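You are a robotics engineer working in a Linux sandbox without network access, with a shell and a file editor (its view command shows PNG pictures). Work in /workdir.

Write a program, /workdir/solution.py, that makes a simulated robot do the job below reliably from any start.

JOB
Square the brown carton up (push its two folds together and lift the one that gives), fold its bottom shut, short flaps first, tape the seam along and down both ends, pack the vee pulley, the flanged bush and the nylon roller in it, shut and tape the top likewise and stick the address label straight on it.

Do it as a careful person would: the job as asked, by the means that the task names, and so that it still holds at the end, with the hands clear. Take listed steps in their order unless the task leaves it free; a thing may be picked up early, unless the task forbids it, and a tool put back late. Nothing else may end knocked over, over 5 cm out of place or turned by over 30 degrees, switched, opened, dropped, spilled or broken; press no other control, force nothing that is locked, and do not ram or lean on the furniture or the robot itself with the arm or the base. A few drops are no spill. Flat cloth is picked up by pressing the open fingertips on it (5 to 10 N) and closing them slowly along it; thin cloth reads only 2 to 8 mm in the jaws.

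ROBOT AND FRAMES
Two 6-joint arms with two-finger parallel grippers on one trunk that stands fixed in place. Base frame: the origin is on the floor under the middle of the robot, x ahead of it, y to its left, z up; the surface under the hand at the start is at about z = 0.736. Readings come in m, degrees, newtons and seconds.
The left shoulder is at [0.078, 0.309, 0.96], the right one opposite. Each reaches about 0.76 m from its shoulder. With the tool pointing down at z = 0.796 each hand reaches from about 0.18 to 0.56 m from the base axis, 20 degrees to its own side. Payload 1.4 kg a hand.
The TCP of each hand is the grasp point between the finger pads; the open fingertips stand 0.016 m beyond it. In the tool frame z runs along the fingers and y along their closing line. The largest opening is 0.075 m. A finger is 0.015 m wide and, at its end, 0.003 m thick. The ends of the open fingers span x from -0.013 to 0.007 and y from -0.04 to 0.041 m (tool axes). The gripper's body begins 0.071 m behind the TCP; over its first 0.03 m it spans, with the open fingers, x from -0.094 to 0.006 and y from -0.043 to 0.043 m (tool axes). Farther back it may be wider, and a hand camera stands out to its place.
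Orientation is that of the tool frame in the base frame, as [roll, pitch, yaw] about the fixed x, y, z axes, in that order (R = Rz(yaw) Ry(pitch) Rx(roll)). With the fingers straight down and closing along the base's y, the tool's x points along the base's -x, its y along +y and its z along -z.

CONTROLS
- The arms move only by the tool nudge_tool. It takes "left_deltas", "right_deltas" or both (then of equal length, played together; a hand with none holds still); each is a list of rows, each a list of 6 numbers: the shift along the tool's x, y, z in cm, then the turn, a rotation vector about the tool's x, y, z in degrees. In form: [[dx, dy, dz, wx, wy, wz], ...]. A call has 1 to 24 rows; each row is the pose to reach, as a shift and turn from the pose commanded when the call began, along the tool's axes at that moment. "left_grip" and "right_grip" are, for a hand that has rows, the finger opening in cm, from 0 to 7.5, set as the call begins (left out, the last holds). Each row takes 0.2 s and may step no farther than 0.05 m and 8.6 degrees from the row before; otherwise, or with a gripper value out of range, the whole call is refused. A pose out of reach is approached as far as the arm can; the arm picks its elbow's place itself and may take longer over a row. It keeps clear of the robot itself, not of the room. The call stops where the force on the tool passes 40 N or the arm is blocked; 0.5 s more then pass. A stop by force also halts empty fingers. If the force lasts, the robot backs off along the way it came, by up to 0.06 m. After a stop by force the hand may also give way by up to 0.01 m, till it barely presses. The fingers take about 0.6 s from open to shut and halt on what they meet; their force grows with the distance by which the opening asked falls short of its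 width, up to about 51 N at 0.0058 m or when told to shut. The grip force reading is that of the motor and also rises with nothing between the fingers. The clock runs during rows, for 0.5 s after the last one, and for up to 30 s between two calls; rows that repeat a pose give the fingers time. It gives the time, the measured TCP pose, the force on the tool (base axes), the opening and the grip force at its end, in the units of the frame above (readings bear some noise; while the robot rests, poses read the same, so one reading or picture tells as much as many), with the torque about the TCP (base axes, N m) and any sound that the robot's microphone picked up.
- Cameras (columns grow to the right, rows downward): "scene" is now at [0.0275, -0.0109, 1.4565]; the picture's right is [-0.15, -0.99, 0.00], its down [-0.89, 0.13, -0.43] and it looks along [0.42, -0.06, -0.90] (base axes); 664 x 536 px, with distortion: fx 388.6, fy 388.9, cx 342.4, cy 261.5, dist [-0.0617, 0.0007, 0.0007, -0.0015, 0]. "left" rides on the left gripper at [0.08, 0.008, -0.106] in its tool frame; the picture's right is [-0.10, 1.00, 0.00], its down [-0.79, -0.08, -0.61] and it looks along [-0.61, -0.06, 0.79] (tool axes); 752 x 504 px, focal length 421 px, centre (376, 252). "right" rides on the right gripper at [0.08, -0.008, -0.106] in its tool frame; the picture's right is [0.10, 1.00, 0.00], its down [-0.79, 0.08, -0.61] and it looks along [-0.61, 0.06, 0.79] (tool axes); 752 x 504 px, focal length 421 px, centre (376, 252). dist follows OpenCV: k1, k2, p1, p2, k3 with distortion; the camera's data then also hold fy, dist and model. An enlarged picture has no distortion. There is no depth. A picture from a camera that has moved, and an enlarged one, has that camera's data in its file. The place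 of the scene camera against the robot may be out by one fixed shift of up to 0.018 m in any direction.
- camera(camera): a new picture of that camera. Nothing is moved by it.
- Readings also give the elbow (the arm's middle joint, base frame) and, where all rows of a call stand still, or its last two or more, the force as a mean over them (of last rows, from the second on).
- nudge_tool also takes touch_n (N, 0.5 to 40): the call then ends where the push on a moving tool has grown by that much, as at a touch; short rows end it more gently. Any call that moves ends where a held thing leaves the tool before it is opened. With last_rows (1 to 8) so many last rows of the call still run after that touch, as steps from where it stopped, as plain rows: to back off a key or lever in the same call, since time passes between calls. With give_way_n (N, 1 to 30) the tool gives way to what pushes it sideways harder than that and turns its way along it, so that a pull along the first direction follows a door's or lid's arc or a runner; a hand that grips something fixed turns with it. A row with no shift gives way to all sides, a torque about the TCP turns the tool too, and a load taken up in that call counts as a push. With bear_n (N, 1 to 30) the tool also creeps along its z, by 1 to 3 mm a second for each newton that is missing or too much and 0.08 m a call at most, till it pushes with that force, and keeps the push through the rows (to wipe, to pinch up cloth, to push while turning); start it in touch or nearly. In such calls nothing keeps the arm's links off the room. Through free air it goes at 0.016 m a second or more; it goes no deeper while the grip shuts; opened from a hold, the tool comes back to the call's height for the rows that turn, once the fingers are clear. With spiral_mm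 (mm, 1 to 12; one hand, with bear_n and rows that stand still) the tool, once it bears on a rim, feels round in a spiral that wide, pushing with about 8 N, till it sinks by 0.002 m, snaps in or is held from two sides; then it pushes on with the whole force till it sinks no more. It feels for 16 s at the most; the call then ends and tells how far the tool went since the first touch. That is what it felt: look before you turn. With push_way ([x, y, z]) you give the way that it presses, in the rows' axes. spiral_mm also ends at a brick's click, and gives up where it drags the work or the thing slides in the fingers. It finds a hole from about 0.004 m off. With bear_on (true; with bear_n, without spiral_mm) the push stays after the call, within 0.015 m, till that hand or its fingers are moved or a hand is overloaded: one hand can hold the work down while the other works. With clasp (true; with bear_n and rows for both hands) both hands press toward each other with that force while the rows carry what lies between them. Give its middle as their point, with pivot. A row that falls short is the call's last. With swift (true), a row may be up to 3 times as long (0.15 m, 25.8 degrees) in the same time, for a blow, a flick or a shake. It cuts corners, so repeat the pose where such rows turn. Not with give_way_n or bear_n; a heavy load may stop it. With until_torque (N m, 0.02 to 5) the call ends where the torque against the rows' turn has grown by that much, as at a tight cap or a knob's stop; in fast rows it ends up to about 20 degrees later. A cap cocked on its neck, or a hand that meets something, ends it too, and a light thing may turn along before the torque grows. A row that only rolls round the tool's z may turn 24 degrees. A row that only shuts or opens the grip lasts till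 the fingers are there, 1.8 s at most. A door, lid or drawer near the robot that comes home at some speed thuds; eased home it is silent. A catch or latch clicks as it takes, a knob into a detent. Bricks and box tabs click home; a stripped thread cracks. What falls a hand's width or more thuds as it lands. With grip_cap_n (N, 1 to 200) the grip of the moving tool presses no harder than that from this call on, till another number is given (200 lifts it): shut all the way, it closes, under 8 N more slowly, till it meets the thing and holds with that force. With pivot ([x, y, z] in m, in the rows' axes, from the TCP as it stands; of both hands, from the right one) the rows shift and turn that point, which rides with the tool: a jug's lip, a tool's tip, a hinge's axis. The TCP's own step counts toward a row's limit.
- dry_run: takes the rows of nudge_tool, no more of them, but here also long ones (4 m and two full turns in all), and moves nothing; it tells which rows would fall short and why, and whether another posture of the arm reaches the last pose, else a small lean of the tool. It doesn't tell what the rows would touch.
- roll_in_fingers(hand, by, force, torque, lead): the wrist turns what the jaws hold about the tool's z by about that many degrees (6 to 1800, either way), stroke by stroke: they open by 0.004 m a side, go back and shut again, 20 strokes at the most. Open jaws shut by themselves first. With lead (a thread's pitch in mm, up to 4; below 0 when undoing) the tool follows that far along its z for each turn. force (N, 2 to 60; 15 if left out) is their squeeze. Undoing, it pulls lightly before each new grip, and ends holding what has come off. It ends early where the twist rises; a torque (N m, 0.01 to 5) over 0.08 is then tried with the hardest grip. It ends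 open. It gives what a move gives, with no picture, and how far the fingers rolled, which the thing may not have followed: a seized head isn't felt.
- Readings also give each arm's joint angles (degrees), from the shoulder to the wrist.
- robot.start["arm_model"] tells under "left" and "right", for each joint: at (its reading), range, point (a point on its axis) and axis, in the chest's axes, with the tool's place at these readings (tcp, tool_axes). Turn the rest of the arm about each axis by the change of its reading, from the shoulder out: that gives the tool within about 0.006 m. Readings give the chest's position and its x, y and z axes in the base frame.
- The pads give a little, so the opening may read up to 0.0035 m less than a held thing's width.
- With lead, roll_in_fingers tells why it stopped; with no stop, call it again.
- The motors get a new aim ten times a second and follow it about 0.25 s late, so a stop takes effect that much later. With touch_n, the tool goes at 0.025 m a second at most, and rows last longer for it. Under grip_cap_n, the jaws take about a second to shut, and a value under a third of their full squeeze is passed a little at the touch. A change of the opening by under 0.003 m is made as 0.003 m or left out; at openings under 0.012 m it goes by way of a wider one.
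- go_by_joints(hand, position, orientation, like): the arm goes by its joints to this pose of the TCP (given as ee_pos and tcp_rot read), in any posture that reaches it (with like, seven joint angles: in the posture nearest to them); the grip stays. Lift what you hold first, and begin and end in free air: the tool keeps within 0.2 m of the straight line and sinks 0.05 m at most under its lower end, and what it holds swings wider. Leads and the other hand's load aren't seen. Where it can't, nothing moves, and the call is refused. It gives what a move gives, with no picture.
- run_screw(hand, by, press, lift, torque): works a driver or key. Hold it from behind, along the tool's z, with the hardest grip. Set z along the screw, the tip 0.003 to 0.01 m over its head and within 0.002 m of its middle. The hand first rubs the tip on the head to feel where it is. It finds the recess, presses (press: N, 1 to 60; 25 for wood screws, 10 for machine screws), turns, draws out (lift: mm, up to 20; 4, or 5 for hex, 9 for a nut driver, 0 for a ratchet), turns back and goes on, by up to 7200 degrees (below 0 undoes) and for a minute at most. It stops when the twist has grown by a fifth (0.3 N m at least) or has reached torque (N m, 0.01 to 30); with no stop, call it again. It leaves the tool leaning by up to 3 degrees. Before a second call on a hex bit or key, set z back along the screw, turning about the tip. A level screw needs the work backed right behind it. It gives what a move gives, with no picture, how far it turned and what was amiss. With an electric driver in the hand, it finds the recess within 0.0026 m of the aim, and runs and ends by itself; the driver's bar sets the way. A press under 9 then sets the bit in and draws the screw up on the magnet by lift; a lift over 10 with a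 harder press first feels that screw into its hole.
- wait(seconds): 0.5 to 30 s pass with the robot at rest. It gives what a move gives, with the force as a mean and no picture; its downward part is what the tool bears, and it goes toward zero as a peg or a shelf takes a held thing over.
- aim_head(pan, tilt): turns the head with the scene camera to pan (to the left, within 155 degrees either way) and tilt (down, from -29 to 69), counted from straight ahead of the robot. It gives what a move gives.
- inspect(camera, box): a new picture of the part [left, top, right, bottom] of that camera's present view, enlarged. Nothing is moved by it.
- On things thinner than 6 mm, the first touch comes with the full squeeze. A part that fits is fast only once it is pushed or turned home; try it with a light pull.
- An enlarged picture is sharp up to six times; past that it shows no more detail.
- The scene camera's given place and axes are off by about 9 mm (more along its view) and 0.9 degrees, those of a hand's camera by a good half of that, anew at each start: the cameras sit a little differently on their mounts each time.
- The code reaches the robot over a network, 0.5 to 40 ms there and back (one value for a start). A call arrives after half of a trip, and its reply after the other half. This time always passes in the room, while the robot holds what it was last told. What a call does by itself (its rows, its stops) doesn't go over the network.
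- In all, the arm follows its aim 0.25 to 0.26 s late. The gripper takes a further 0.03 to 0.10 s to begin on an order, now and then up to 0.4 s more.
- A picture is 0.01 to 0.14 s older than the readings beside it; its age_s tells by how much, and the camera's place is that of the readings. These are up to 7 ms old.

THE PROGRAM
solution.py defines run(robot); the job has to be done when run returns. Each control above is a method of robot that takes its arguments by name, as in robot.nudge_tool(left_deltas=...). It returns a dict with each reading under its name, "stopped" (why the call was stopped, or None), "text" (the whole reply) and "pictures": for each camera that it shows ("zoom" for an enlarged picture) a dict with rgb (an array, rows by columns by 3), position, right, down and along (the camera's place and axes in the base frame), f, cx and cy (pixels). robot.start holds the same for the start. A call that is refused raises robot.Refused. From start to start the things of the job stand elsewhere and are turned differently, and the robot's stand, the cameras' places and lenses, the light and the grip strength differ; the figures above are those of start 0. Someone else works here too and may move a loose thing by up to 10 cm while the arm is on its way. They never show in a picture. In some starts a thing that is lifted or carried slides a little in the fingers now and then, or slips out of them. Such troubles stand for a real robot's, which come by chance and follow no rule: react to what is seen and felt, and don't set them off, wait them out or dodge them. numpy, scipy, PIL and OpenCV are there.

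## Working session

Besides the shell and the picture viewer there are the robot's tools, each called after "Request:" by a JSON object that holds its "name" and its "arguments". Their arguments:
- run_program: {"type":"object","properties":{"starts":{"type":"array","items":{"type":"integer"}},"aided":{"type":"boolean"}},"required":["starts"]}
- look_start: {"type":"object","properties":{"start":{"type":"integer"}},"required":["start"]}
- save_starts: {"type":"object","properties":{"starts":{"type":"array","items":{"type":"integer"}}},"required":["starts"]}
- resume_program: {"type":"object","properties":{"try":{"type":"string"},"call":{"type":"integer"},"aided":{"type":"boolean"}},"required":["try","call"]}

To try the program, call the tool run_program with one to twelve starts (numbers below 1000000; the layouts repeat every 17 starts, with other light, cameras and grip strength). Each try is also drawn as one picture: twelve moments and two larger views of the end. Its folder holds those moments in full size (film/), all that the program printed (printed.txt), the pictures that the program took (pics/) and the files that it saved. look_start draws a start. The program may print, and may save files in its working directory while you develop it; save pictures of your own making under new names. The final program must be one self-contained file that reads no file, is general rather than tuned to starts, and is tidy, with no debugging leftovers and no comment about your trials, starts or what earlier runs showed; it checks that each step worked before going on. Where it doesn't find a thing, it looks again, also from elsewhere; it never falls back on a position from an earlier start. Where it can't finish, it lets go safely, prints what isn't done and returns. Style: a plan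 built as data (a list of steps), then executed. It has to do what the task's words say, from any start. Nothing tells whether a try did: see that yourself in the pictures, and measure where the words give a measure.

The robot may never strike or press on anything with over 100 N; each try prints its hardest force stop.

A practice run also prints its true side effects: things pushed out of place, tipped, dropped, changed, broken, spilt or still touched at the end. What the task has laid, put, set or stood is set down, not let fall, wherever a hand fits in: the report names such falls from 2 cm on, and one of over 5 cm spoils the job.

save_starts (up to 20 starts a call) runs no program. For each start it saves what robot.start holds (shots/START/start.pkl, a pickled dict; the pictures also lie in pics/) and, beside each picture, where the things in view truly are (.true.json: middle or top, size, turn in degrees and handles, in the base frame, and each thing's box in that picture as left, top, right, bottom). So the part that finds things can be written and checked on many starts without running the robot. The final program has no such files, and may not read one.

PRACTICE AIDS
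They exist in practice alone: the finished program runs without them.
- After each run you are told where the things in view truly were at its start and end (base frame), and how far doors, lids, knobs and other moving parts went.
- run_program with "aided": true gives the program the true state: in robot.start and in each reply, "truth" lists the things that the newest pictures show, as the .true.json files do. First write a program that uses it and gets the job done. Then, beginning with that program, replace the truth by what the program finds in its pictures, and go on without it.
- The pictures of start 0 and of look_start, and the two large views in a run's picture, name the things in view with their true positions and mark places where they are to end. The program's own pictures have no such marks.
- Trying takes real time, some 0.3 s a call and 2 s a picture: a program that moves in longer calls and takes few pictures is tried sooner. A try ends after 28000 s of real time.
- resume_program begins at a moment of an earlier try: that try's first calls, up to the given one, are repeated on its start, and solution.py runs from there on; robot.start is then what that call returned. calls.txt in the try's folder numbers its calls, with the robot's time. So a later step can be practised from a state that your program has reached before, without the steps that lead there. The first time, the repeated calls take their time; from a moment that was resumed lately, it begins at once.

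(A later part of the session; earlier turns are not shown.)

View /workdir/my/a.png

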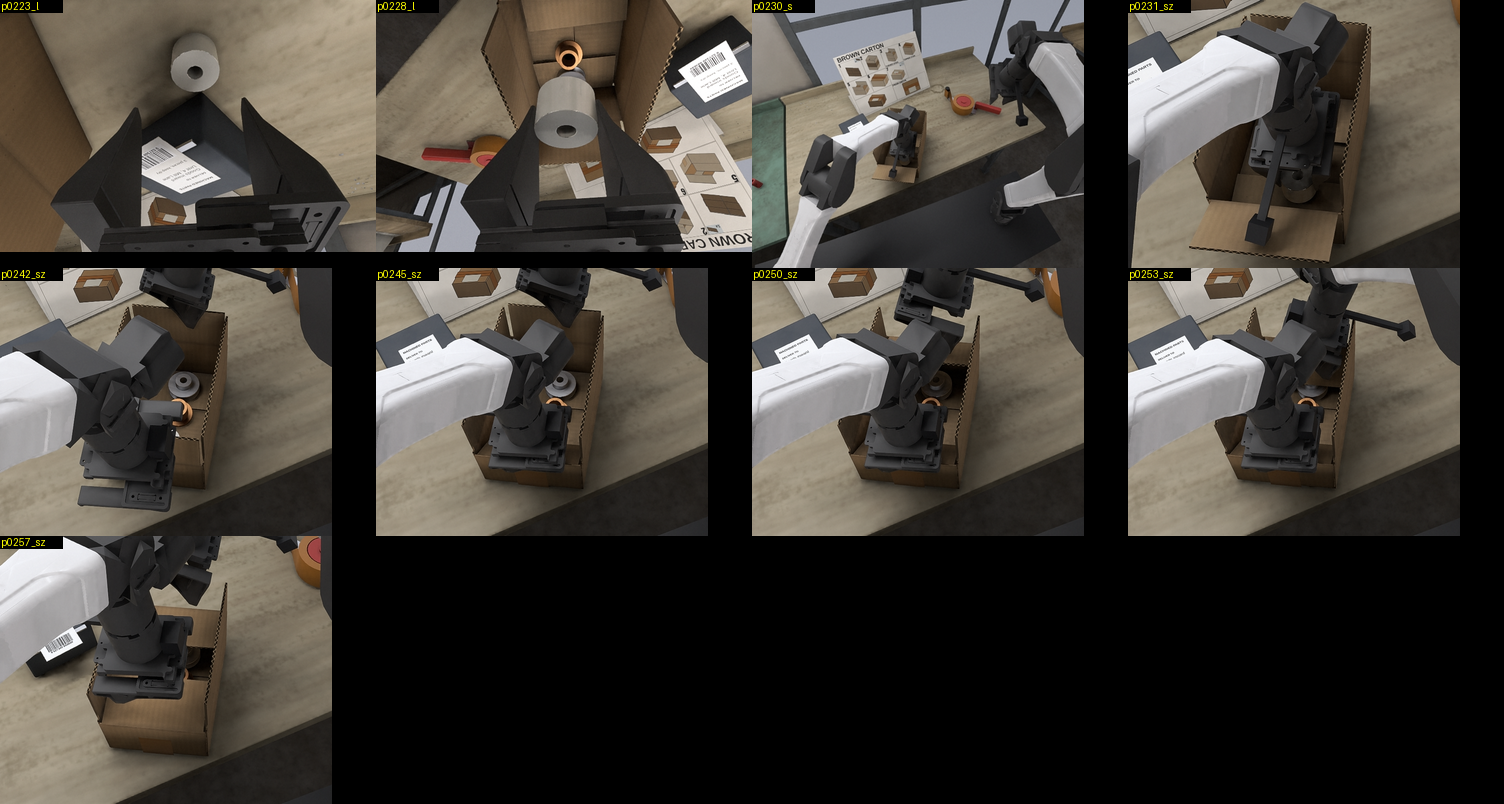

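```bash
cd /workdir; wc -l dev/*.py; cat dev/kin.py
```

```text
    40 dev/aid.py
    33 dev/cam.py
    78 dev/devtools.py
    16 dev/e1.py
    34 dev/e10.py
    25 dev/e11.py
    23 dev/e12.py
    11 dev/e12m.py
    13 dev/e13.py
    25 dev/e14.py
    21 dev/e15.py
    32 dev/e16.py
    24 dev/e16m.py
    37 dev/e17.py
    23 dev/e18.py
    21 dev/e19.py
    22 dev/e2.py
    17 dev/e20.py
     7 dev/e21.py
    27 dev/e22.py
     5 dev/e23.py
     3 dev/e24.py
    11 dev/e25.py
    16 dev/e26.py
    26 dev/e27.py
    13 dev/e28.py
    11 dev/e29.py
    17 dev/e3.py
    11 dev/e30.py
     7 dev/e31.py
    27 dev/e4.py
    23 dev/e5.py
    28 dev/e6.py
    34 dev/e7.py
    26 dev/e8.py
    22 dev/e9.py
    15 dev/fake.py
   172 dev/flaps.py
    78 dev/gun.py
   363 dev/kin.py
    14 dev/mk.py
    55 dev/model.py
   174 dev/motion.py
    27 dev/off.py
    43 dev/pack.py
    18 dev/t1.py
    21 dev/tile.py
    29 dev/turnover.py
    20 dev/x6.py
  1838 total
import cv2
import numpy as np
from scipy.optimize import least_squares
from scipy.sparse.csgraph import dijkstra
from scipy.spatial.transform import Rotation as Rot

# ---------------------------------------------------------------- geometry

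EX, EY, UP = np.eye(3)
EZ = UP
TCP, TIP = np.zeros(3), np.array([0.0, 0.0, 0.014])


def unit(v):
    v = np.asarray(v, float)
    return v / np.linalg.norm(v)


def cos(deg):
    return np.cos(np.radians(deg))


def sin(deg):
    return np.sin(np.radians(deg))


def heading(deg):
    return np.array([cos(deg), sin(deg), 0.0])


def azimuth(v):
    return np.degrees(np.arctan2(v[1], v[0]))


def wrap(deg, period=360):
    return (deg + period / 2) % period - period / 2


def cross(a, b):
    return a[..., [1, 2, 0]] * b[..., [2, 0, 1]] - a[..., [2, 0, 1]] * b[..., [1, 2, 0]]


def turn(axis, deg):
    """Rotation matrix about an axis."""
    x, y, z = unit(axis)
    K = np.array([[0, -z, y], [z, 0, -x], [-y, x, 0]])
    return np.eye(3) + sin(deg) * K + (1 - cos(deg)) * K @ K


def rotvec(R):
    return Rot.from_matrix(R).as_rotvec()


def frame(z, x):
    """Axes with the third along z and the first as near to x as can be."""
    z = unit(z)
    x = unit(np.asarray(x, float) - z * np.dot(x, z))
    return np.column_stack([x, cross(z, x), z])


def blend(a, b, t):
    """The pose that lies the share t of the way from pose a to pose b."""
    return a[0] + t * (b[0] - a[0]), Rot.from_rotvec(t * rotvec(b[1] @ a[1].T)).as_matrix() @ a[1]


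def apart(a, b):
    """Distance (m) and angle (degrees) between two poses."""
    return np.linalg.norm(a[0] - b[0]), np.degrees(np.arccos(np.clip((np.sum(a[1] * b[1]) - 1) / 2, -1, 1)))


class Obstacles:
    """A set of rounded boxes: (centre, axes, half sizes, radius)."""

    def __init__(self, boxes):
        self.centre, self.axes, self.half, self.radius = (np.array(part, float) for part in zip(*boxes))

    def gaps(self, points):
        """The distance from each point to each box."""
        x, y, z = (np.abs(points @ axis - np.sum(self.centre.T * axis, axis=0)) - half for axis, half in zip(self.axes.T, self.half.T))
        outside = np.sqrt(np.maximum(x, 0) ** 2 + np.maximum(y, 0) ** 2 + np.maximum(z, 0) ** 2)
        return outside + np.minimum(np.maximum(np.maximum(x, y), z), 0) - self.radius

    def distance(self, points):
        """For each point, the distance to the nearest box and the way away from it."""
        gaps = self.gaps(points)
        near = gaps.argmin(axis=1)
        local = np.einsum("pi,pij->pj", points - self.centre[near], self.axes[near])
        over = np.abs(local) - self.half[near]
        outside = np.linalg.norm(np.maximum(over, 0), axis=1, keepdims=True)
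        way = np.where(outside > 0, np.maximum(over, 0) / np.maximum(outside, 1e-9), np.eye(3)[over.argmax(axis=1)])
        return gaps.min(axis=1), np.einsum("pij,pj->pi", self.axes[near], way * np.sign(local))


def box(centre, axes, half, radius=0.0):
    return centre, axes, half, radius


def ball(centre, radius):
    return centre, np.eye(3), np.zeros(3), radius


# ---------------------------------------------------------------- the arm


class Arm:
    """Kinematics and shape of one arm, from the model that the robot gives."""

    LIVE = [0, 1, 3, 4, 5, 6]
    UPRIGHT = np.array([0.0, 0, 90, 90, 90, 0])
    LEVERS = np.array([1.0, 1, 0.9, 0.5, 0.5, 0.3])
    FRICTION = np.array([0.2, 0.6, 0.4, 0.5, 0.45, 0.4])
    STIFFNESS = np.array([80.0, 80, 80, 10, 10, 10])

    def __init__(self, model, chest):
        self.at, self.range, point, axis = (np.array(model[key], float)[self.LIVE] for key in ("at", "range", "point", "axis"))
        tool = Rot.from_matrix(np.array(model["tool_axes"]).T).as_matrix()
        self._set(np.array(model["tcp"]) + chest, tool, point + chest, np.array([unit(a) for a in axis]))
        self._set(*self.chain(self.UPRIGHT)[:4])
        self.at = self.UPRIGHT

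    def _set(self, tcp, tool, point, axis):
        self.tcp, self.tool, self.point, self.axis = tcp, tool, point, axis
        self.K = np.array([[[0, -z, y], [z, 0, -x], [-y, x, 0]] for x, y, z in axis])
        self.KK = self.K @ self.K

    def chain(self, q):
        """Tool place and axes, the joints' points and axes, and how each link has turned."""
        a = np.radians(np.asarray(q) - self.at)[:, None, None]
        steps = np.eye(3) + np.sin(a) * self.K + (1 - np.cos(a)) * self.KK
        R, t = np.eye(3), np.zeros(3)
        points, axes, turns = np.empty((6, 3)), np.empty((6, 3)), np.empty((6, 3, 3))
        for i in range(6):
            points[i], axes[i] = R @ self.point[i] + t, R @ self.axis[i]
            turns[i] = R = R @ steps[i]
            t = points[i] - R @ self.point[i]
        return R @ self.tcp + t, R @ self.tool, points, axes, turns

    def fk(self, q):
        return self.chain(q)[:2]

    def jac(self, q):
        p, R, points, axes, _ = self.chain(q)
        return p, R, np.vstack([cross(axes, p - points).T, axes.T])

    def ik(self, p, R, q, margin=1.5):
        """Joint angles near q for a tool pose, and what they miss it by (m)."""
        lo, hi = self.range[:, 0] + margin, self.range[:, 1] - margin
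        q = np.clip(q, lo, hi)
        for _ in range(40):
            p0, R0, J = self.jac(q)
            e = np.r_[p - p0, 0.1 * rotvec(R @ R0.T)]
            miss = np.linalg.norm(e)
            if miss < 1e-5:
                break
            J[3:] *= 0.1
            pull = J.T @ e
            J[:, ((q <= lo) & (pull < 0)) | ((q >= hi) & (pull > 0))] = 0
            step = np.degrees(np.linalg.solve(J.T @ J + (1e-6 + 0.05 * miss ** 2) * np.eye(6), J.T @ e))
            new = np.clip(q + step * min(1, 20 / max(np.abs(step).max(), 1e-9)), lo, hi)
            if np.abs(new - q).max() < 1e-3:
                break
            q = new
        return q, miss

    def shape(self, gap, load=(), tips=True):
        """Balls that cover the arm and its load: the link of each, its place on the link, its radius."""
        finger = [(0.0, 0.002, 0.010, 0.005), (-0.004, 0.003, -0.006, 0.008)] if tips else []
        finger += [(-0.022, 0.002, -0.016, 0.009), (-0.004, 0.008, -0.028, 0.012), (-0.04, 0.006, -0.034, 0.012),
                   (-0.006, 0.023, -0.052, 0.013), (-0.04, 0.023, -0.052, 0.013), (-0.078, 0.006, -0.056, 0.013)]
        tool = [(x, s * (gap / 2 + y), z, r) for x, y, z, r in finger for s in (1, -1)]
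        tool += [(x, y, -0.072, 0.016) for x in (-0.009, -0.044, -0.079) for y in (-0.03, 0, 0.03)]
        tool += [(-0.044, 0, z, 0.033) for z in (-0.105, -0.135, -0.166)]
        tool += [(0.088, 0, -0.114, 0.019), (0.055, 0, -0.117, 0.01), (0.02, 0, -0.12, 0.01)] + list(load)
        balls = [(5, self.tcp + self.tool @ b[:3], b[3]) for b in tool]
        shoulder, elbow, wrist = self.point[1:4]
        balls += [(3, wrist + [x, 0, -0.074], 0.036) for x in (0.035, 0.07)] + [(3, wrist, 0.046)]
        balls += [(2, wrist - [x, 0, 0], r) for x, r in ((0.05, 0.036), (0.1, 0.036), (0.15, 0.042), (0.2, 0.055), (0.245, 0.07))]
        balls += [(1, shoulder + (elbow - shoulder) * t, r) for t, r in ((0.5, 0.05), (0.75, 0.055), (1.0, 0.065))]
        link, place, radius = (np.array(part) for part in zip(*balls))
        return link, place - self.point[link], radius

    def cover(self, chain, shape):
        link, place, _ = shape
        return chain[2][link] + np.einsum("bij,bj->bi", chain[4][link], place)

    def sweep(self, Q, shape):
        return np.array([self.cover(self.chain(q), shape) for q in Q])


class Router:
    """Finds a way through free air between two postures, on a road map of random postures."""

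    MARGIN = 0.03

    def __init__(self, arm, shape, boxes, start, end):
        self.arm, self.shape, self.obstacles = arm, shape, Obstacles(boxes)
        self.start, self.end = start, end
        self.anchors = arm.sweep([start, end], shape)
        self.slack = self.obstacles.gaps(self.anchors) - shape[2][:, None] - 0.002

    def free(self, Q):
        """Which postures keep the margin; near the two ends, less of it is asked."""
        centres = self.arm.sweep(Q, self.shape)
        need = self.MARGIN
        for anchor, slack in zip(self.anchors, self.slack):
            need = np.minimum(need, slack + 0.2 * np.linalg.norm(centres - anchor, axis=2, keepdims=True))
        return (self.obstacles.gaps(centres) - self.shape[2][:, None] >= need).all(axis=(1, 2))

    def postures(self, random, count):
        lo, hi = (self.arm.range + Planner.JOINT_ROOM[:, None] * [1, -1]).T
        near = []
        for q in (self.start, self.end):
            p, R = self.arm.fk(q)
            near += [self.arm.ik(p + far * way, R, q, 6)[0] for far in (0.05, 0.12) for way in (UP, -R[:, 2])]
        line = self.start + random.random((count, 1)) * (self.end - self.start)
        line += random.random((count, 1)) ** 2 * (Arm.UPRIGHT - line) * [0, 1, 0.7, 0.3, 0.5, 0]
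        Q = np.vstack([near, np.clip(line + random.normal(size=(count, 6)) * 25 * random.random((count, 1)), lo, hi)])
        return np.vstack([self.start, self.end, Q[self.free(Q)]])

    def joined(self, a, b):
        return self.free(np.linspace(a, b, 3 + int(np.linalg.norm((a - b) * Arm.LEVERS) / 2.5))[1:-1]).all()

    def solve(self):
        if self.joined(self.start, self.end):
            return [self.end]
        Q = self.postures(np.random.default_rng(0), 120)
        cost, checked = np.linalg.norm((Q[:, None] - Q) * Arm.LEVERS, axis=2) + 3, set()
        for _ in range(400):
            before, path = dijkstra(cost, indices=1, return_predecessors=True)[1], [0]
            if before[0] < 0:
                break
            while path[-1] != 1:
                path.append(before[path[-1]])
            for a, b in zip(path, path[1:]):
                if (a, b) not in checked and not self.joined(Q[a], Q[b]):
                    cost[a, b] = cost[b, a] = np.inf
                    break
                checked.add((a, b))
            else:
                return list(Q[path[1:]])
        return None


class Goal:
    """A wish for one moment of a motion.

    The tool's point `local` is to lie at `point`. Each entry of `along` and
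    `across` is (tool vector, room vector, weight in mm a degree): the two are
    to be parallel, or square to each other. `avoid` lists boxes to keep off.
    """

    def __init__(self, point=None, along=(), across=(), avoid=(), local=TIP, weight=3.0, fixed=None, force=(0, 0, 0)):
        self.point, self.along, self.across, self.avoid = point, list(along), list(across), list(avoid)
        self.local, self.weight, self.fixed, self.force = np.asarray(local, float), weight, fixed, np.asarray(force, float)


def oriented(R, weight):
    """Entries of Goal.along that ask for the tool axes R."""
    return [(axis, R @ axis, weight * 0.7) for axis in np.eye(3)]


class Planner:
    """Finds joint angles for a list of goals by least squares."""

    MARGIN = 0.008
    JOINT_ROOM = np.array([6, 6, 8, 7, 9, 5])

    def __init__(self, arm, shape, goals, boxes, smooth=0.03, margin=MARGIN):
        self.arm, self.shape, self.goals, self.smooth, self.margin = arm, shape, goals, smooth, margin
        self.obstacles = [Obstacles(list(boxes) + goal.avoid) for goal in goals]

    def terms(self, q, goal, obstacles):
        """Misses (mm) at one goal, and how they change with each joint (per degree)."""
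        chain = p, R, points, axes, _ = self.arm.chain(q)
        mm, misses, rows = np.radians(1000), [], []
        if goal.fixed is not None:
            return 20 * (q - goal.fixed), 20 * np.eye(6)
        if goal.point is not None:
            at = p + R @ goal.local
            misses.append(1000 * goal.weight * (at - goal.point))
            rows.append(mm * goal.weight * cross(axes, at - points).T)
        for own, way, weight in goal.along:
            misses.append(np.degrees(weight) * (R @ own - way))
            rows.append(weight * cross(axes, R @ own).T)
        for own, way, weight in goal.across:
            misses.append([np.degrees(weight) * (R @ own) @ way])
            rows.append([weight * cross(axes, R @ own) @ way])
        centres = self.arm.cover(chain, self.shape)
        dist, away = obstacles.distance(centres)
        depth = self.shape[2] + self.margin - dist
        hit = depth > 0
        if hit.any():
            moves = np.einsum("bji,bi->bj", cross(axes, centres[hit, None] - points), away[hit])
            misses.append(1500 * depth[hit])
            rows.append(-1.5 * mm * moves * (np.arange(6) <= self.shape[0][hit, None]))
        beyond = q - np.clip(q, self.arm.range[:, 0] + self.JOINT_ROOM, self.arm.range[:, 1] - self.JOINT_ROOM)
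        return np.concatenate(misses + [4 * beyond]), np.vstack(rows + [4 * np.diag(beyond != 0)])

    def system(self, Q, which):
        n = len(Q)
        D = np.kron(np.diff(np.eye(n), axis=0), np.eye(6)) * self.smooth
        H = D.T @ D
        g = H @ Q.ravel()
        cost = g @ Q.ravel()
        for i, k in enumerate(which):
            r, J = self.terms(Q[i], self.goals[k], self.obstacles[k])
            H[6 * i:6 * i + 6, 6 * i:6 * i + 6] += J.T @ J
            g[6 * i:6 * i + 6] += J.T @ r
            cost += r @ r
        return cost, H, g

    def refine(self, Q, which=None, rounds=60):
        which = range(len(Q)) if which is None else which
        Q, damping = np.array(Q, float), 0.3
        cost, H, g = self.system(Q, which)
        for _ in range(rounds):
            step = np.linalg.solve(H + damping * np.eye(len(g)), -g).reshape(Q.shape)
            trial = np.clip(Q + step, self.arm.range[:, 0] + 2, self.arm.range[:, 1] - 2)
            got = self.system(trial, which)
            if got[0] < cost:
                done = cost - got[0] < 1e-4 * cost + 1e-3 and damping < 0.01
                Q, (cost, H, g), damping = trial, got, damping / 4
                if done:
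                    break
            else:
                damping = damping * 6 + 1e-4
                if damping > 1e4:
                    break
        return Q, cost

    def solve(self, seed=None):
        """Best joint angles for all goals, from the seed or else from several postures that face the middle goal."""
        n = len(self.goals)
        if seed is None:
            first = n // 2
            facing = azimuth(self.goals[first].point - self.arm.point[0]) * self.arm.axis[0][2]
            seeds = [[facing, 20, 110, 10, 90, roll] for roll in (0, 80, -80)]
        else:
            first, seeds = 0, [seed]
        tried, best = [], None
        for q in seeds:
            Q = np.zeros((n, 6))
            Q[first] = self.refine([q], [first])[0][0]
            if any(np.abs(Q[first] - other).max() < 5 for other in tried):
                continue
            tried.append(Q[first].copy())
            for k in list(range(first + 1, n)) + list(range(first - 1, -1, -1)):
                Q[k] = self.refine([Q[k - 1 if k > first else k + 1]], [k], 15)[0][0]
            got = self.refine(Q)
            if best is None or got[1] < best[1]:
                best = got
        return best

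    def faults(self, Q):
        """The worst miss of a goal's point and the deepest reach into an obstacle (m)."""
        miss, depth = 0.0, -1.0
        for q, goal, obstacles in zip(Q, self.goals, self.obstacles):
            if goal.fixed is None:
                chain = self.arm.chain(q)
                depth = max(depth, (self.shape[2] - obstacles.distance(self.arm.cover(chain, self.shape))[0]).max())
                if goal.point is not None:
                    miss = max(miss, np.linalg.norm(chain[0] + chain[1] @ goal.local - goal.point))
        return miss, depth
```

```bash
cd /workdir; cat dev/motion.py dev/cam.py dev/devtools.py dev/mk.py
```

```text
# ---------------------------------------------------------------- moving


class Failed(Exception):
    """A step did not work out."""


class Hand:
    """One arm's readings and what it was last told."""

    def __init__(self, name, start):
        self.name = name
        self.side = 1 if name == "left" else -1
        self.arm = Arm(start["arm_model"][name], np.array(start["chest position"]))
        self.read(start)
        self.aim, self.lead, self.opening = self.q, np.zeros(6), self.gap
        self.load, self.burden = [], (0 * UP, TCP)

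    def read(self, reply):
        self.q = np.array(reply[self.name + "_joint angles"], float)[Arm.LIVE]
        self.force = np.array(reply[self.name + "_ft_force"], float)
        self.gap = float(reply[self.name + "_finger_gap"])

    def within(self, q):
        return np.clip(q, *(self.arm.range + [2.5, -2.5]).T)

    def rows(self, track):
        """Rows for nudge_tool that take the aim along the track; each joint is led on by what its friction holds it back."""
        start = last = self.arm.fk(self.aim + self.lead)
        rows = []
        for q in track:
            wanted = np.clip(self.lead + q - self.aim, -Arm.FRICTION, Arm.FRICTION)
            for share in (1, 0.5, 0.25, 0):
                lead = self.lead + share * (wanted - self.lead)
                pose = self.arm.fk(q + lead)
                if np.all(np.array(apart(last, pose)) < [0.049, 8.4]):
                    break
            self.aim, self.lead, last = q, lead, pose
            rows.append(np.r_[100 * start[1].T @ (pose[0] - start[0]), np.degrees(rotvec(start[1].T @ pose[1]))].tolist())
        return rows

    def place(self, local=TIP):
        p, R = self.arm.fk(self.q)
        return p + R @ local

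    def pushing(self, q, force, local=TIP):
        """The aim at which the soft joints stand at q while the tool's point pushes with that force."""
        p, R, points, axes, _ = self.arm.chain(q)
        return q + np.degrees(cross(axes, p + R @ local - points) @ force / Arm.STIFFNESS)

    def balls(self, q=None, room=0.015):
        shape = self.arm.shape(self.opening, self.load)
        centres = self.arm.cover(self.arm.chain(self.q if q is None else q), shape)
        return [ball(c, r + room) for c, r in zip(centres, shape[2])]


class Rig:
    """Both arms, moved by joint angles."""

    def __init__(self, robot):
        self.robot = robot
        self.left, self.right = Hand("left", robot.start), Hand("right", robot.start)

    def other(self, hand):
        return self.right if hand is self.left else self.left

    def note(self, reply):
        self.left.read(reply)
        self.right.read(reply)
        return reply

    def play(self, tracks, grips=None, **options):
        """Send equally long lists of joint angles, one entry a row. Gives why it stopped, if it did."""
        for first in range(0, len(next(iter(tracks.values()))), 24):
            args = dict(options)
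            for hand, track in tracks.items():
                args[hand.name + "_deltas"] = hand.rows(track[first:first + 24])
                if grips and hand in grips and first == 0:
                    hand.opening = grips[hand]
                    args[hand.name + "_grip"] = 100 * grips[hand]
            reply = self.note(self.robot.nudge_tool(**args))
            short = [h for h in tracks if any(key.startswith(h.name + " hand out of reach") for key in reply)]
            for hand in tracks:
                if reply["stopped"]:
                    hand.aim, hand.lead = hand.q, np.zeros(6)
                elif hand in short:
                    self.settle(hand)
            if reply["stopped"] or short:
                return reply["stopped"] or "out of reach"
        return None

    def settle(self, hand):
        """Make the arm's present pose its aim."""
        hand.aim, hand.lead = hand.within(hand.q), np.zeros(6)
        p, R = hand.arm.fk(hand.aim)
        try:
            self.note(self.robot.go_by_joints(hand=hand.name, position=p.tolist(), like=np.insert(hand.aim, 2, 0).tolist(),
                                              orientation=Rot.from_matrix(R).as_euler("xyz", degrees=True).tolist()))
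        except self.robot.Refused:
            pass

    def tracks(self, ways, step, swing):
        """Cut lists of joint angles into rows of at most so many metres and degrees; the hands keep in step."""
        legs = max(len(way) for way in ways.values())
        ways = {h: [h.aim] + [h.within(way[min(i, len(way) - 1)]) for i in range(legs)] for h, way in ways.items()}
        tracks = {h: [] for h in ways}
        for i in range(legs):
            n, excess = 1, 1.0
            while True:
                n = int(np.ceil(n * excess))
                part = {h: np.linspace(way[i], way[i + 1], n + 1) for h, way in ways.items()}
                poses = [[h.arm.fk(q) for q in qs] for h, qs in part.items()]
                excess = max(max(d / step, a / swing) for ps in poses for d, a in map(apart, ps, ps[1:]))
                if excess <= 1:
                    break
            for h in ways:
                tracks[h] += list(part[h][1:])
        return tracks

    def follow(self, ways, step=0.03, swing=7.0, grips=None, rest=0, **options):
        """Go through lists of joint angles, then stand still for `rest` rows."""
        return self.play({h: track + track[-1:] * rest for h, track in self.tracks(ways, step, swing).items()}, grips, **options)

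    def grip(self, hand, gap, **options):
        return self.play({hand: [hand.aim]}, {hand: gap}, **options)

    def plan(self, hand, goals, boxes, gap=None, seed=None, tips=False, **options):
        planner = Planner(hand.arm, hand.arm.shape(hand.opening if gap is None else gap, hand.load, tips), goals, boxes, **options)
        Q, cost = planner.solve(seed)
        miss, depth = planner.faults(Q)
        if miss > 0.003 or depth > -0.002:
            print(f"  plan {hand.name}: miss {miss:.3f} depth {depth:.3f} cost {cost:.0f}")
        return np.array([hand.pushing(q, goal.force, goal.local) + hand.pushing(q, *hand.burden) - q for q, goal in zip(Q, goals)])

    def shifted(self, hand, *shifts):
        """Joint angles that take the hand from where it is by these shifts, keeping its attitude as far as it can."""
        p, R = hand.arm.fk(hand.q)
        goals = [Goal(p + shift, oriented(R, 0.5), local=TCP, weight=1.0) for shift in shifts]
        return [hand.pushing(q, *hand.burden) for q in Planner(hand.arm, hand.arm.shape(0), goals, [ball(-UP, 0)]).solve(hand.q)[0]]

    def routes(self, targets, boxes, gaps):
        """Ways for the hands to go one after the other, in the order given."""
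        at, ways = {h: h.q for h in (self.left, self.right)}, {}
        for hand, q in targets.items():
            other = self.other(hand)
            shape = hand.arm.shape(gaps.get(hand, hand.opening), hand.load)
            ways[hand] = Router(hand.arm, shape, boxes + other.balls(at[other], 0.01), hand.q, q).solve()
            if ways[hand] is None:
                return None
            at[hand] = q
        return ways

    def travel(self, targets, boxes, grips=None):
        """Take the hands through free air to the given joint angles; fingers shut on setting off and open on arriving."""
        closing = {h: gap for h, gap in (grips or {}).items() if gap < h.opening}
        opening = {h: gap for h, gap in (grips or {}).items() if gap > h.opening}
        ways = self.routes(targets, boxes, closing)
        if ways is None and len(targets) > 1:
            ways = self.routes(dict(reversed(targets.items())), boxes, closing)
        if ways is None:
            raise Failed("no free way for the arm")
        turns = [ways]
        if len(ways) > 1 and min(self.between(*qs) for qs in zip(*map(self.tracks(ways, 0.03, 8).get, (self.left, self.right)))) < 0.04:
            turns = [{hand: way} for hand, way in ways.items()]
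        for moving in turns:
            if self.follow(moving, step=0.04, swing=7.0, grips=closing):
                raise Failed("the arm was stopped on its way")
        if opening:
            self.play({h: [h.aim] for h in opening}, opening)

    def between(self, left, right):
        """The room between the two arms at these postures."""
        centres, radii = (np.array(part) for part in list(zip(*self.right.balls(right, 0)))[::3])
        return (Obstacles(self.left.balls(left, 0)).gaps(centres).min(axis=1) - radii).min()
import cv2

class View:
    """A picture with its camera's data."""

    def __init__(self, pic):
        self.rgb = np.asarray(pic["rgb"]) if "rgb" in pic else None
        self.pos = np.array(pic["position"], float)
        self.axes = Rot.from_matrix(np.column_stack([pic["right"], pic["down"], pic["along"]])).as_matrix()
        self.K = np.array([[pic["f"], 0, pic["cx"]], [0, pic.get("fy", pic["f"]), pic["cy"]], [0, 0, 1.0]])
        self.dist = np.array(pic.get("dist", np.zeros(5)), float)

    def pixel(self, points):
        points = np.asarray(points, float)
        c = (points.reshape(-1, 3) - self.pos) @ self.axes
        x, y = c[:, 0] / c[:, 2], c[:, 1] / c[:, 2]
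        k1, k2, p1, p2, k3 = self.dist
        r2 = np.minimum(x * x + y * y, 3.0)
        k = 1 + r2 * (k1 + r2 * (k2 + r2 * k3))
        u = x * k + 2 * p1 * x * y + p2 * (r2 + 2 * x * x)
        v = y * k + p1 * (r2 + 2 * y * y) + 2 * p2 * x * y
        out = np.column_stack([self.K[0, 0] * u + self.K[0, 2], self.K[1, 1] * v + self.K[1, 2]])
        out[c[:, 2] <= 0.005] = -1e4
        return out.reshape(points.shape[:-1] + (2,))

    def ray(self, pixels):
        pixels = np.asarray(pixels, float)
        xy = cv2.undistortPoints(pixels.reshape(-1, 1, 2), self.K, self.dist).reshape(-1, 2)
        return (np.column_stack([xy, np.ones(len(xy))]) @ self.axes.T).reshape(pixels.shape[:-1] + (3,))

    def at_height(self, pixels, z):
        d = self.ray(pixels)
        return self.pos + d * ((z - self.pos[2]) / d[..., 2:])
import pickle, json, time
np.set_printoptions(precision=4, suppress=True, linewidth=170)
STD = set("stopped text clock truth pictures".split()) | {"chest position", "chest axes", "head pan, tilt"} | {
    f"{h}_{k}" for h in ("left", "right") for k in ("ee_pos", "tcp_rot", "ft_force", "wrist_torque", "finger_gap", "gripper_force", "joint angles", "elbow")}
ARM_MODEL0 = pickle.loads(bytes.fromhex("@@MODEL@@"))

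class Spy:
    """Logs all calls (development only)."""
    def __init__(self, robot, base=0):
        self._r, self.log, self.Refused, self.n = robot, [], robot.Refused, base
        self.start = dict(robot.start)
        self.start.setdefault("arm_model", ARM_MODEL0)
        self.truth, self.states, self.keep = {}, {}, None
        self._take(self.start)
    def _take(self, r):
        if r.get("truth"):
            self.fresh = {t["name"]: t for t in r["truth"]}
            self.truth.update(self.fresh)
    def __getattr__(self, name):
        def call(**kw):
            if self.keep is not None:
                self.states[self.n] = pickle.dumps(self.keep())
            self.n += 1
            r = getattr(self._r, name)(**kw)
            self._take(r)
            for cam, pic in r.get("pictures", {}).items():
                if name in ("camera", "inspect"):
                    stem = f"p{self.n:04d}_{kw['camera'][0]}{'z' if cam == 'zoom' else ''}"
                    cv2.imwrite(stem + ".png", np.asarray(pic["rgb"])[..., ::-1], [cv2.IMWRITE_PNG_COMPRESSION, 1])
                    json.dump({k: np.asarray(v).tolist() for k, v in pic.items() if k != "rgb"}, open(stem + ".json", "w"))
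            self.log.append((self.n, name, kw, {k: v for k, v in r.items() if k not in ("pictures", "text")}))
            extra = {k: v for k, v in r.items() if k not in STD and "joints allow" not in k and "stops so" not in k and "mean force" not in k and "stopped in" not in k}
            if name not in ("inspect", "camera") and (extra or r["stopped"]):
                print(f"  [{self.n}] {name} stopped={str(r['stopped'])[:90]} {extra}"[:300])
            return r
        return call
    def save(self):
        pickle.dump(self.log, open("log.pkl", "wb"))
        if self.keep is not None:
            self.states[self.n] = pickle.dumps(self.keep())
        pickle.dump(self.states, open("states.pkl", "wb"))

def make_rig(robot):
    rig = Rig(robot)
    hands = rig.left, rig.right
    if globals().get("STATE"):
        for h, s in zip(hands, pickle.loads(bytes.fromhex(STATE))):
            h.aim, h.opening, h.load = s[:3]
            if len(s) > 3: h.burden = s[3]
            if len(s) > 4: h.lead = s[4]
    robot.keep = lambda: [(h.aim, h.opening, h.load, h.burden, h.lead) for h in hands]
    return rig

def show(rig, tag="", hands="lr"):
    print(f"[{rig.robot.n}] {tag}", *[f"{h.name[0]}: tip={h.place().round(3)} lag={(1000*(h.arm.fk(h.q)[0]-h.arm.fk(h.aim)[0])).round(0)} F={h.force}" for h in (rig.left, rig.right) if h.name[0] in hands])

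def zoom(rig, cam, view, P, size):
    u, v = view.pixel(P)
    H, W = view.rgb.shape[:2]
    w = size / 2 * view.K[0, 0] / ((np.array(P) - view.pos) @ view.axes[:, 2]); w = min(w, W / 2); h = w * H / W
    u, v = np.clip(u, w, W - w), np.clip(v, h, H - h)
    return View(rig.robot.inspect(camera=cam, box=[int(u - w), int(v - h), int(u + w), int(v + h)])["pictures"]["zoom"])

def shot(rig, cam):
    return View(rig.robot.camera(camera=cam)["pictures"][cam])

def carton_state(rig):
    T = rig.robot.fresh
    s = " ".join(f"{''.join(w[0] for w in n.split()[2:])}={t['now']:.0f}" for n, t in sorted(T.items()) if "now" in t and "carton" in n)
    c = T.get("brown carton")
    return s + (f" c={c['centre']} yaw={c['yaw']} tilt={c['tilt']}" if c else "")

def run(robot):
    spy = Spy(robot, globals().get("BASE", 0))
    try:
        main(spy)
    finally:
        spy.save()
#!/usr/bin/env python3
"""mk.py parts... [RUN:CALL]"""
import sys,pickle,glob
model=pickle.dumps(pickle.load(open('/workdir/shots/0/start.pkl','rb'))['arm_model']).hex()
src=''
for f in ['kin','motion','cam','devtools']+[a for a in sys.argv[1:] if ':' not in a]:
    src+=open(f'/workdir/dev/{f}.py').read().replace('@@MODEL@@',model)+'\n\n'
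for a in sys.argv[1:]:
    if ':' in a:
        r,c=map(int,a.split(':'))
        st=pickle.load(open(glob.glob(f'/workdir/runs/{r:03d}_*/**/states.pkl',recursive=True)[0],'rb'))
        src+=f'BASE = {c}\nSTATE = "{st[c].hex()}"\n'
open('/workdir/solution.py','w').write(src)
exec(compile(src,'solution.py','exec'),{})
```

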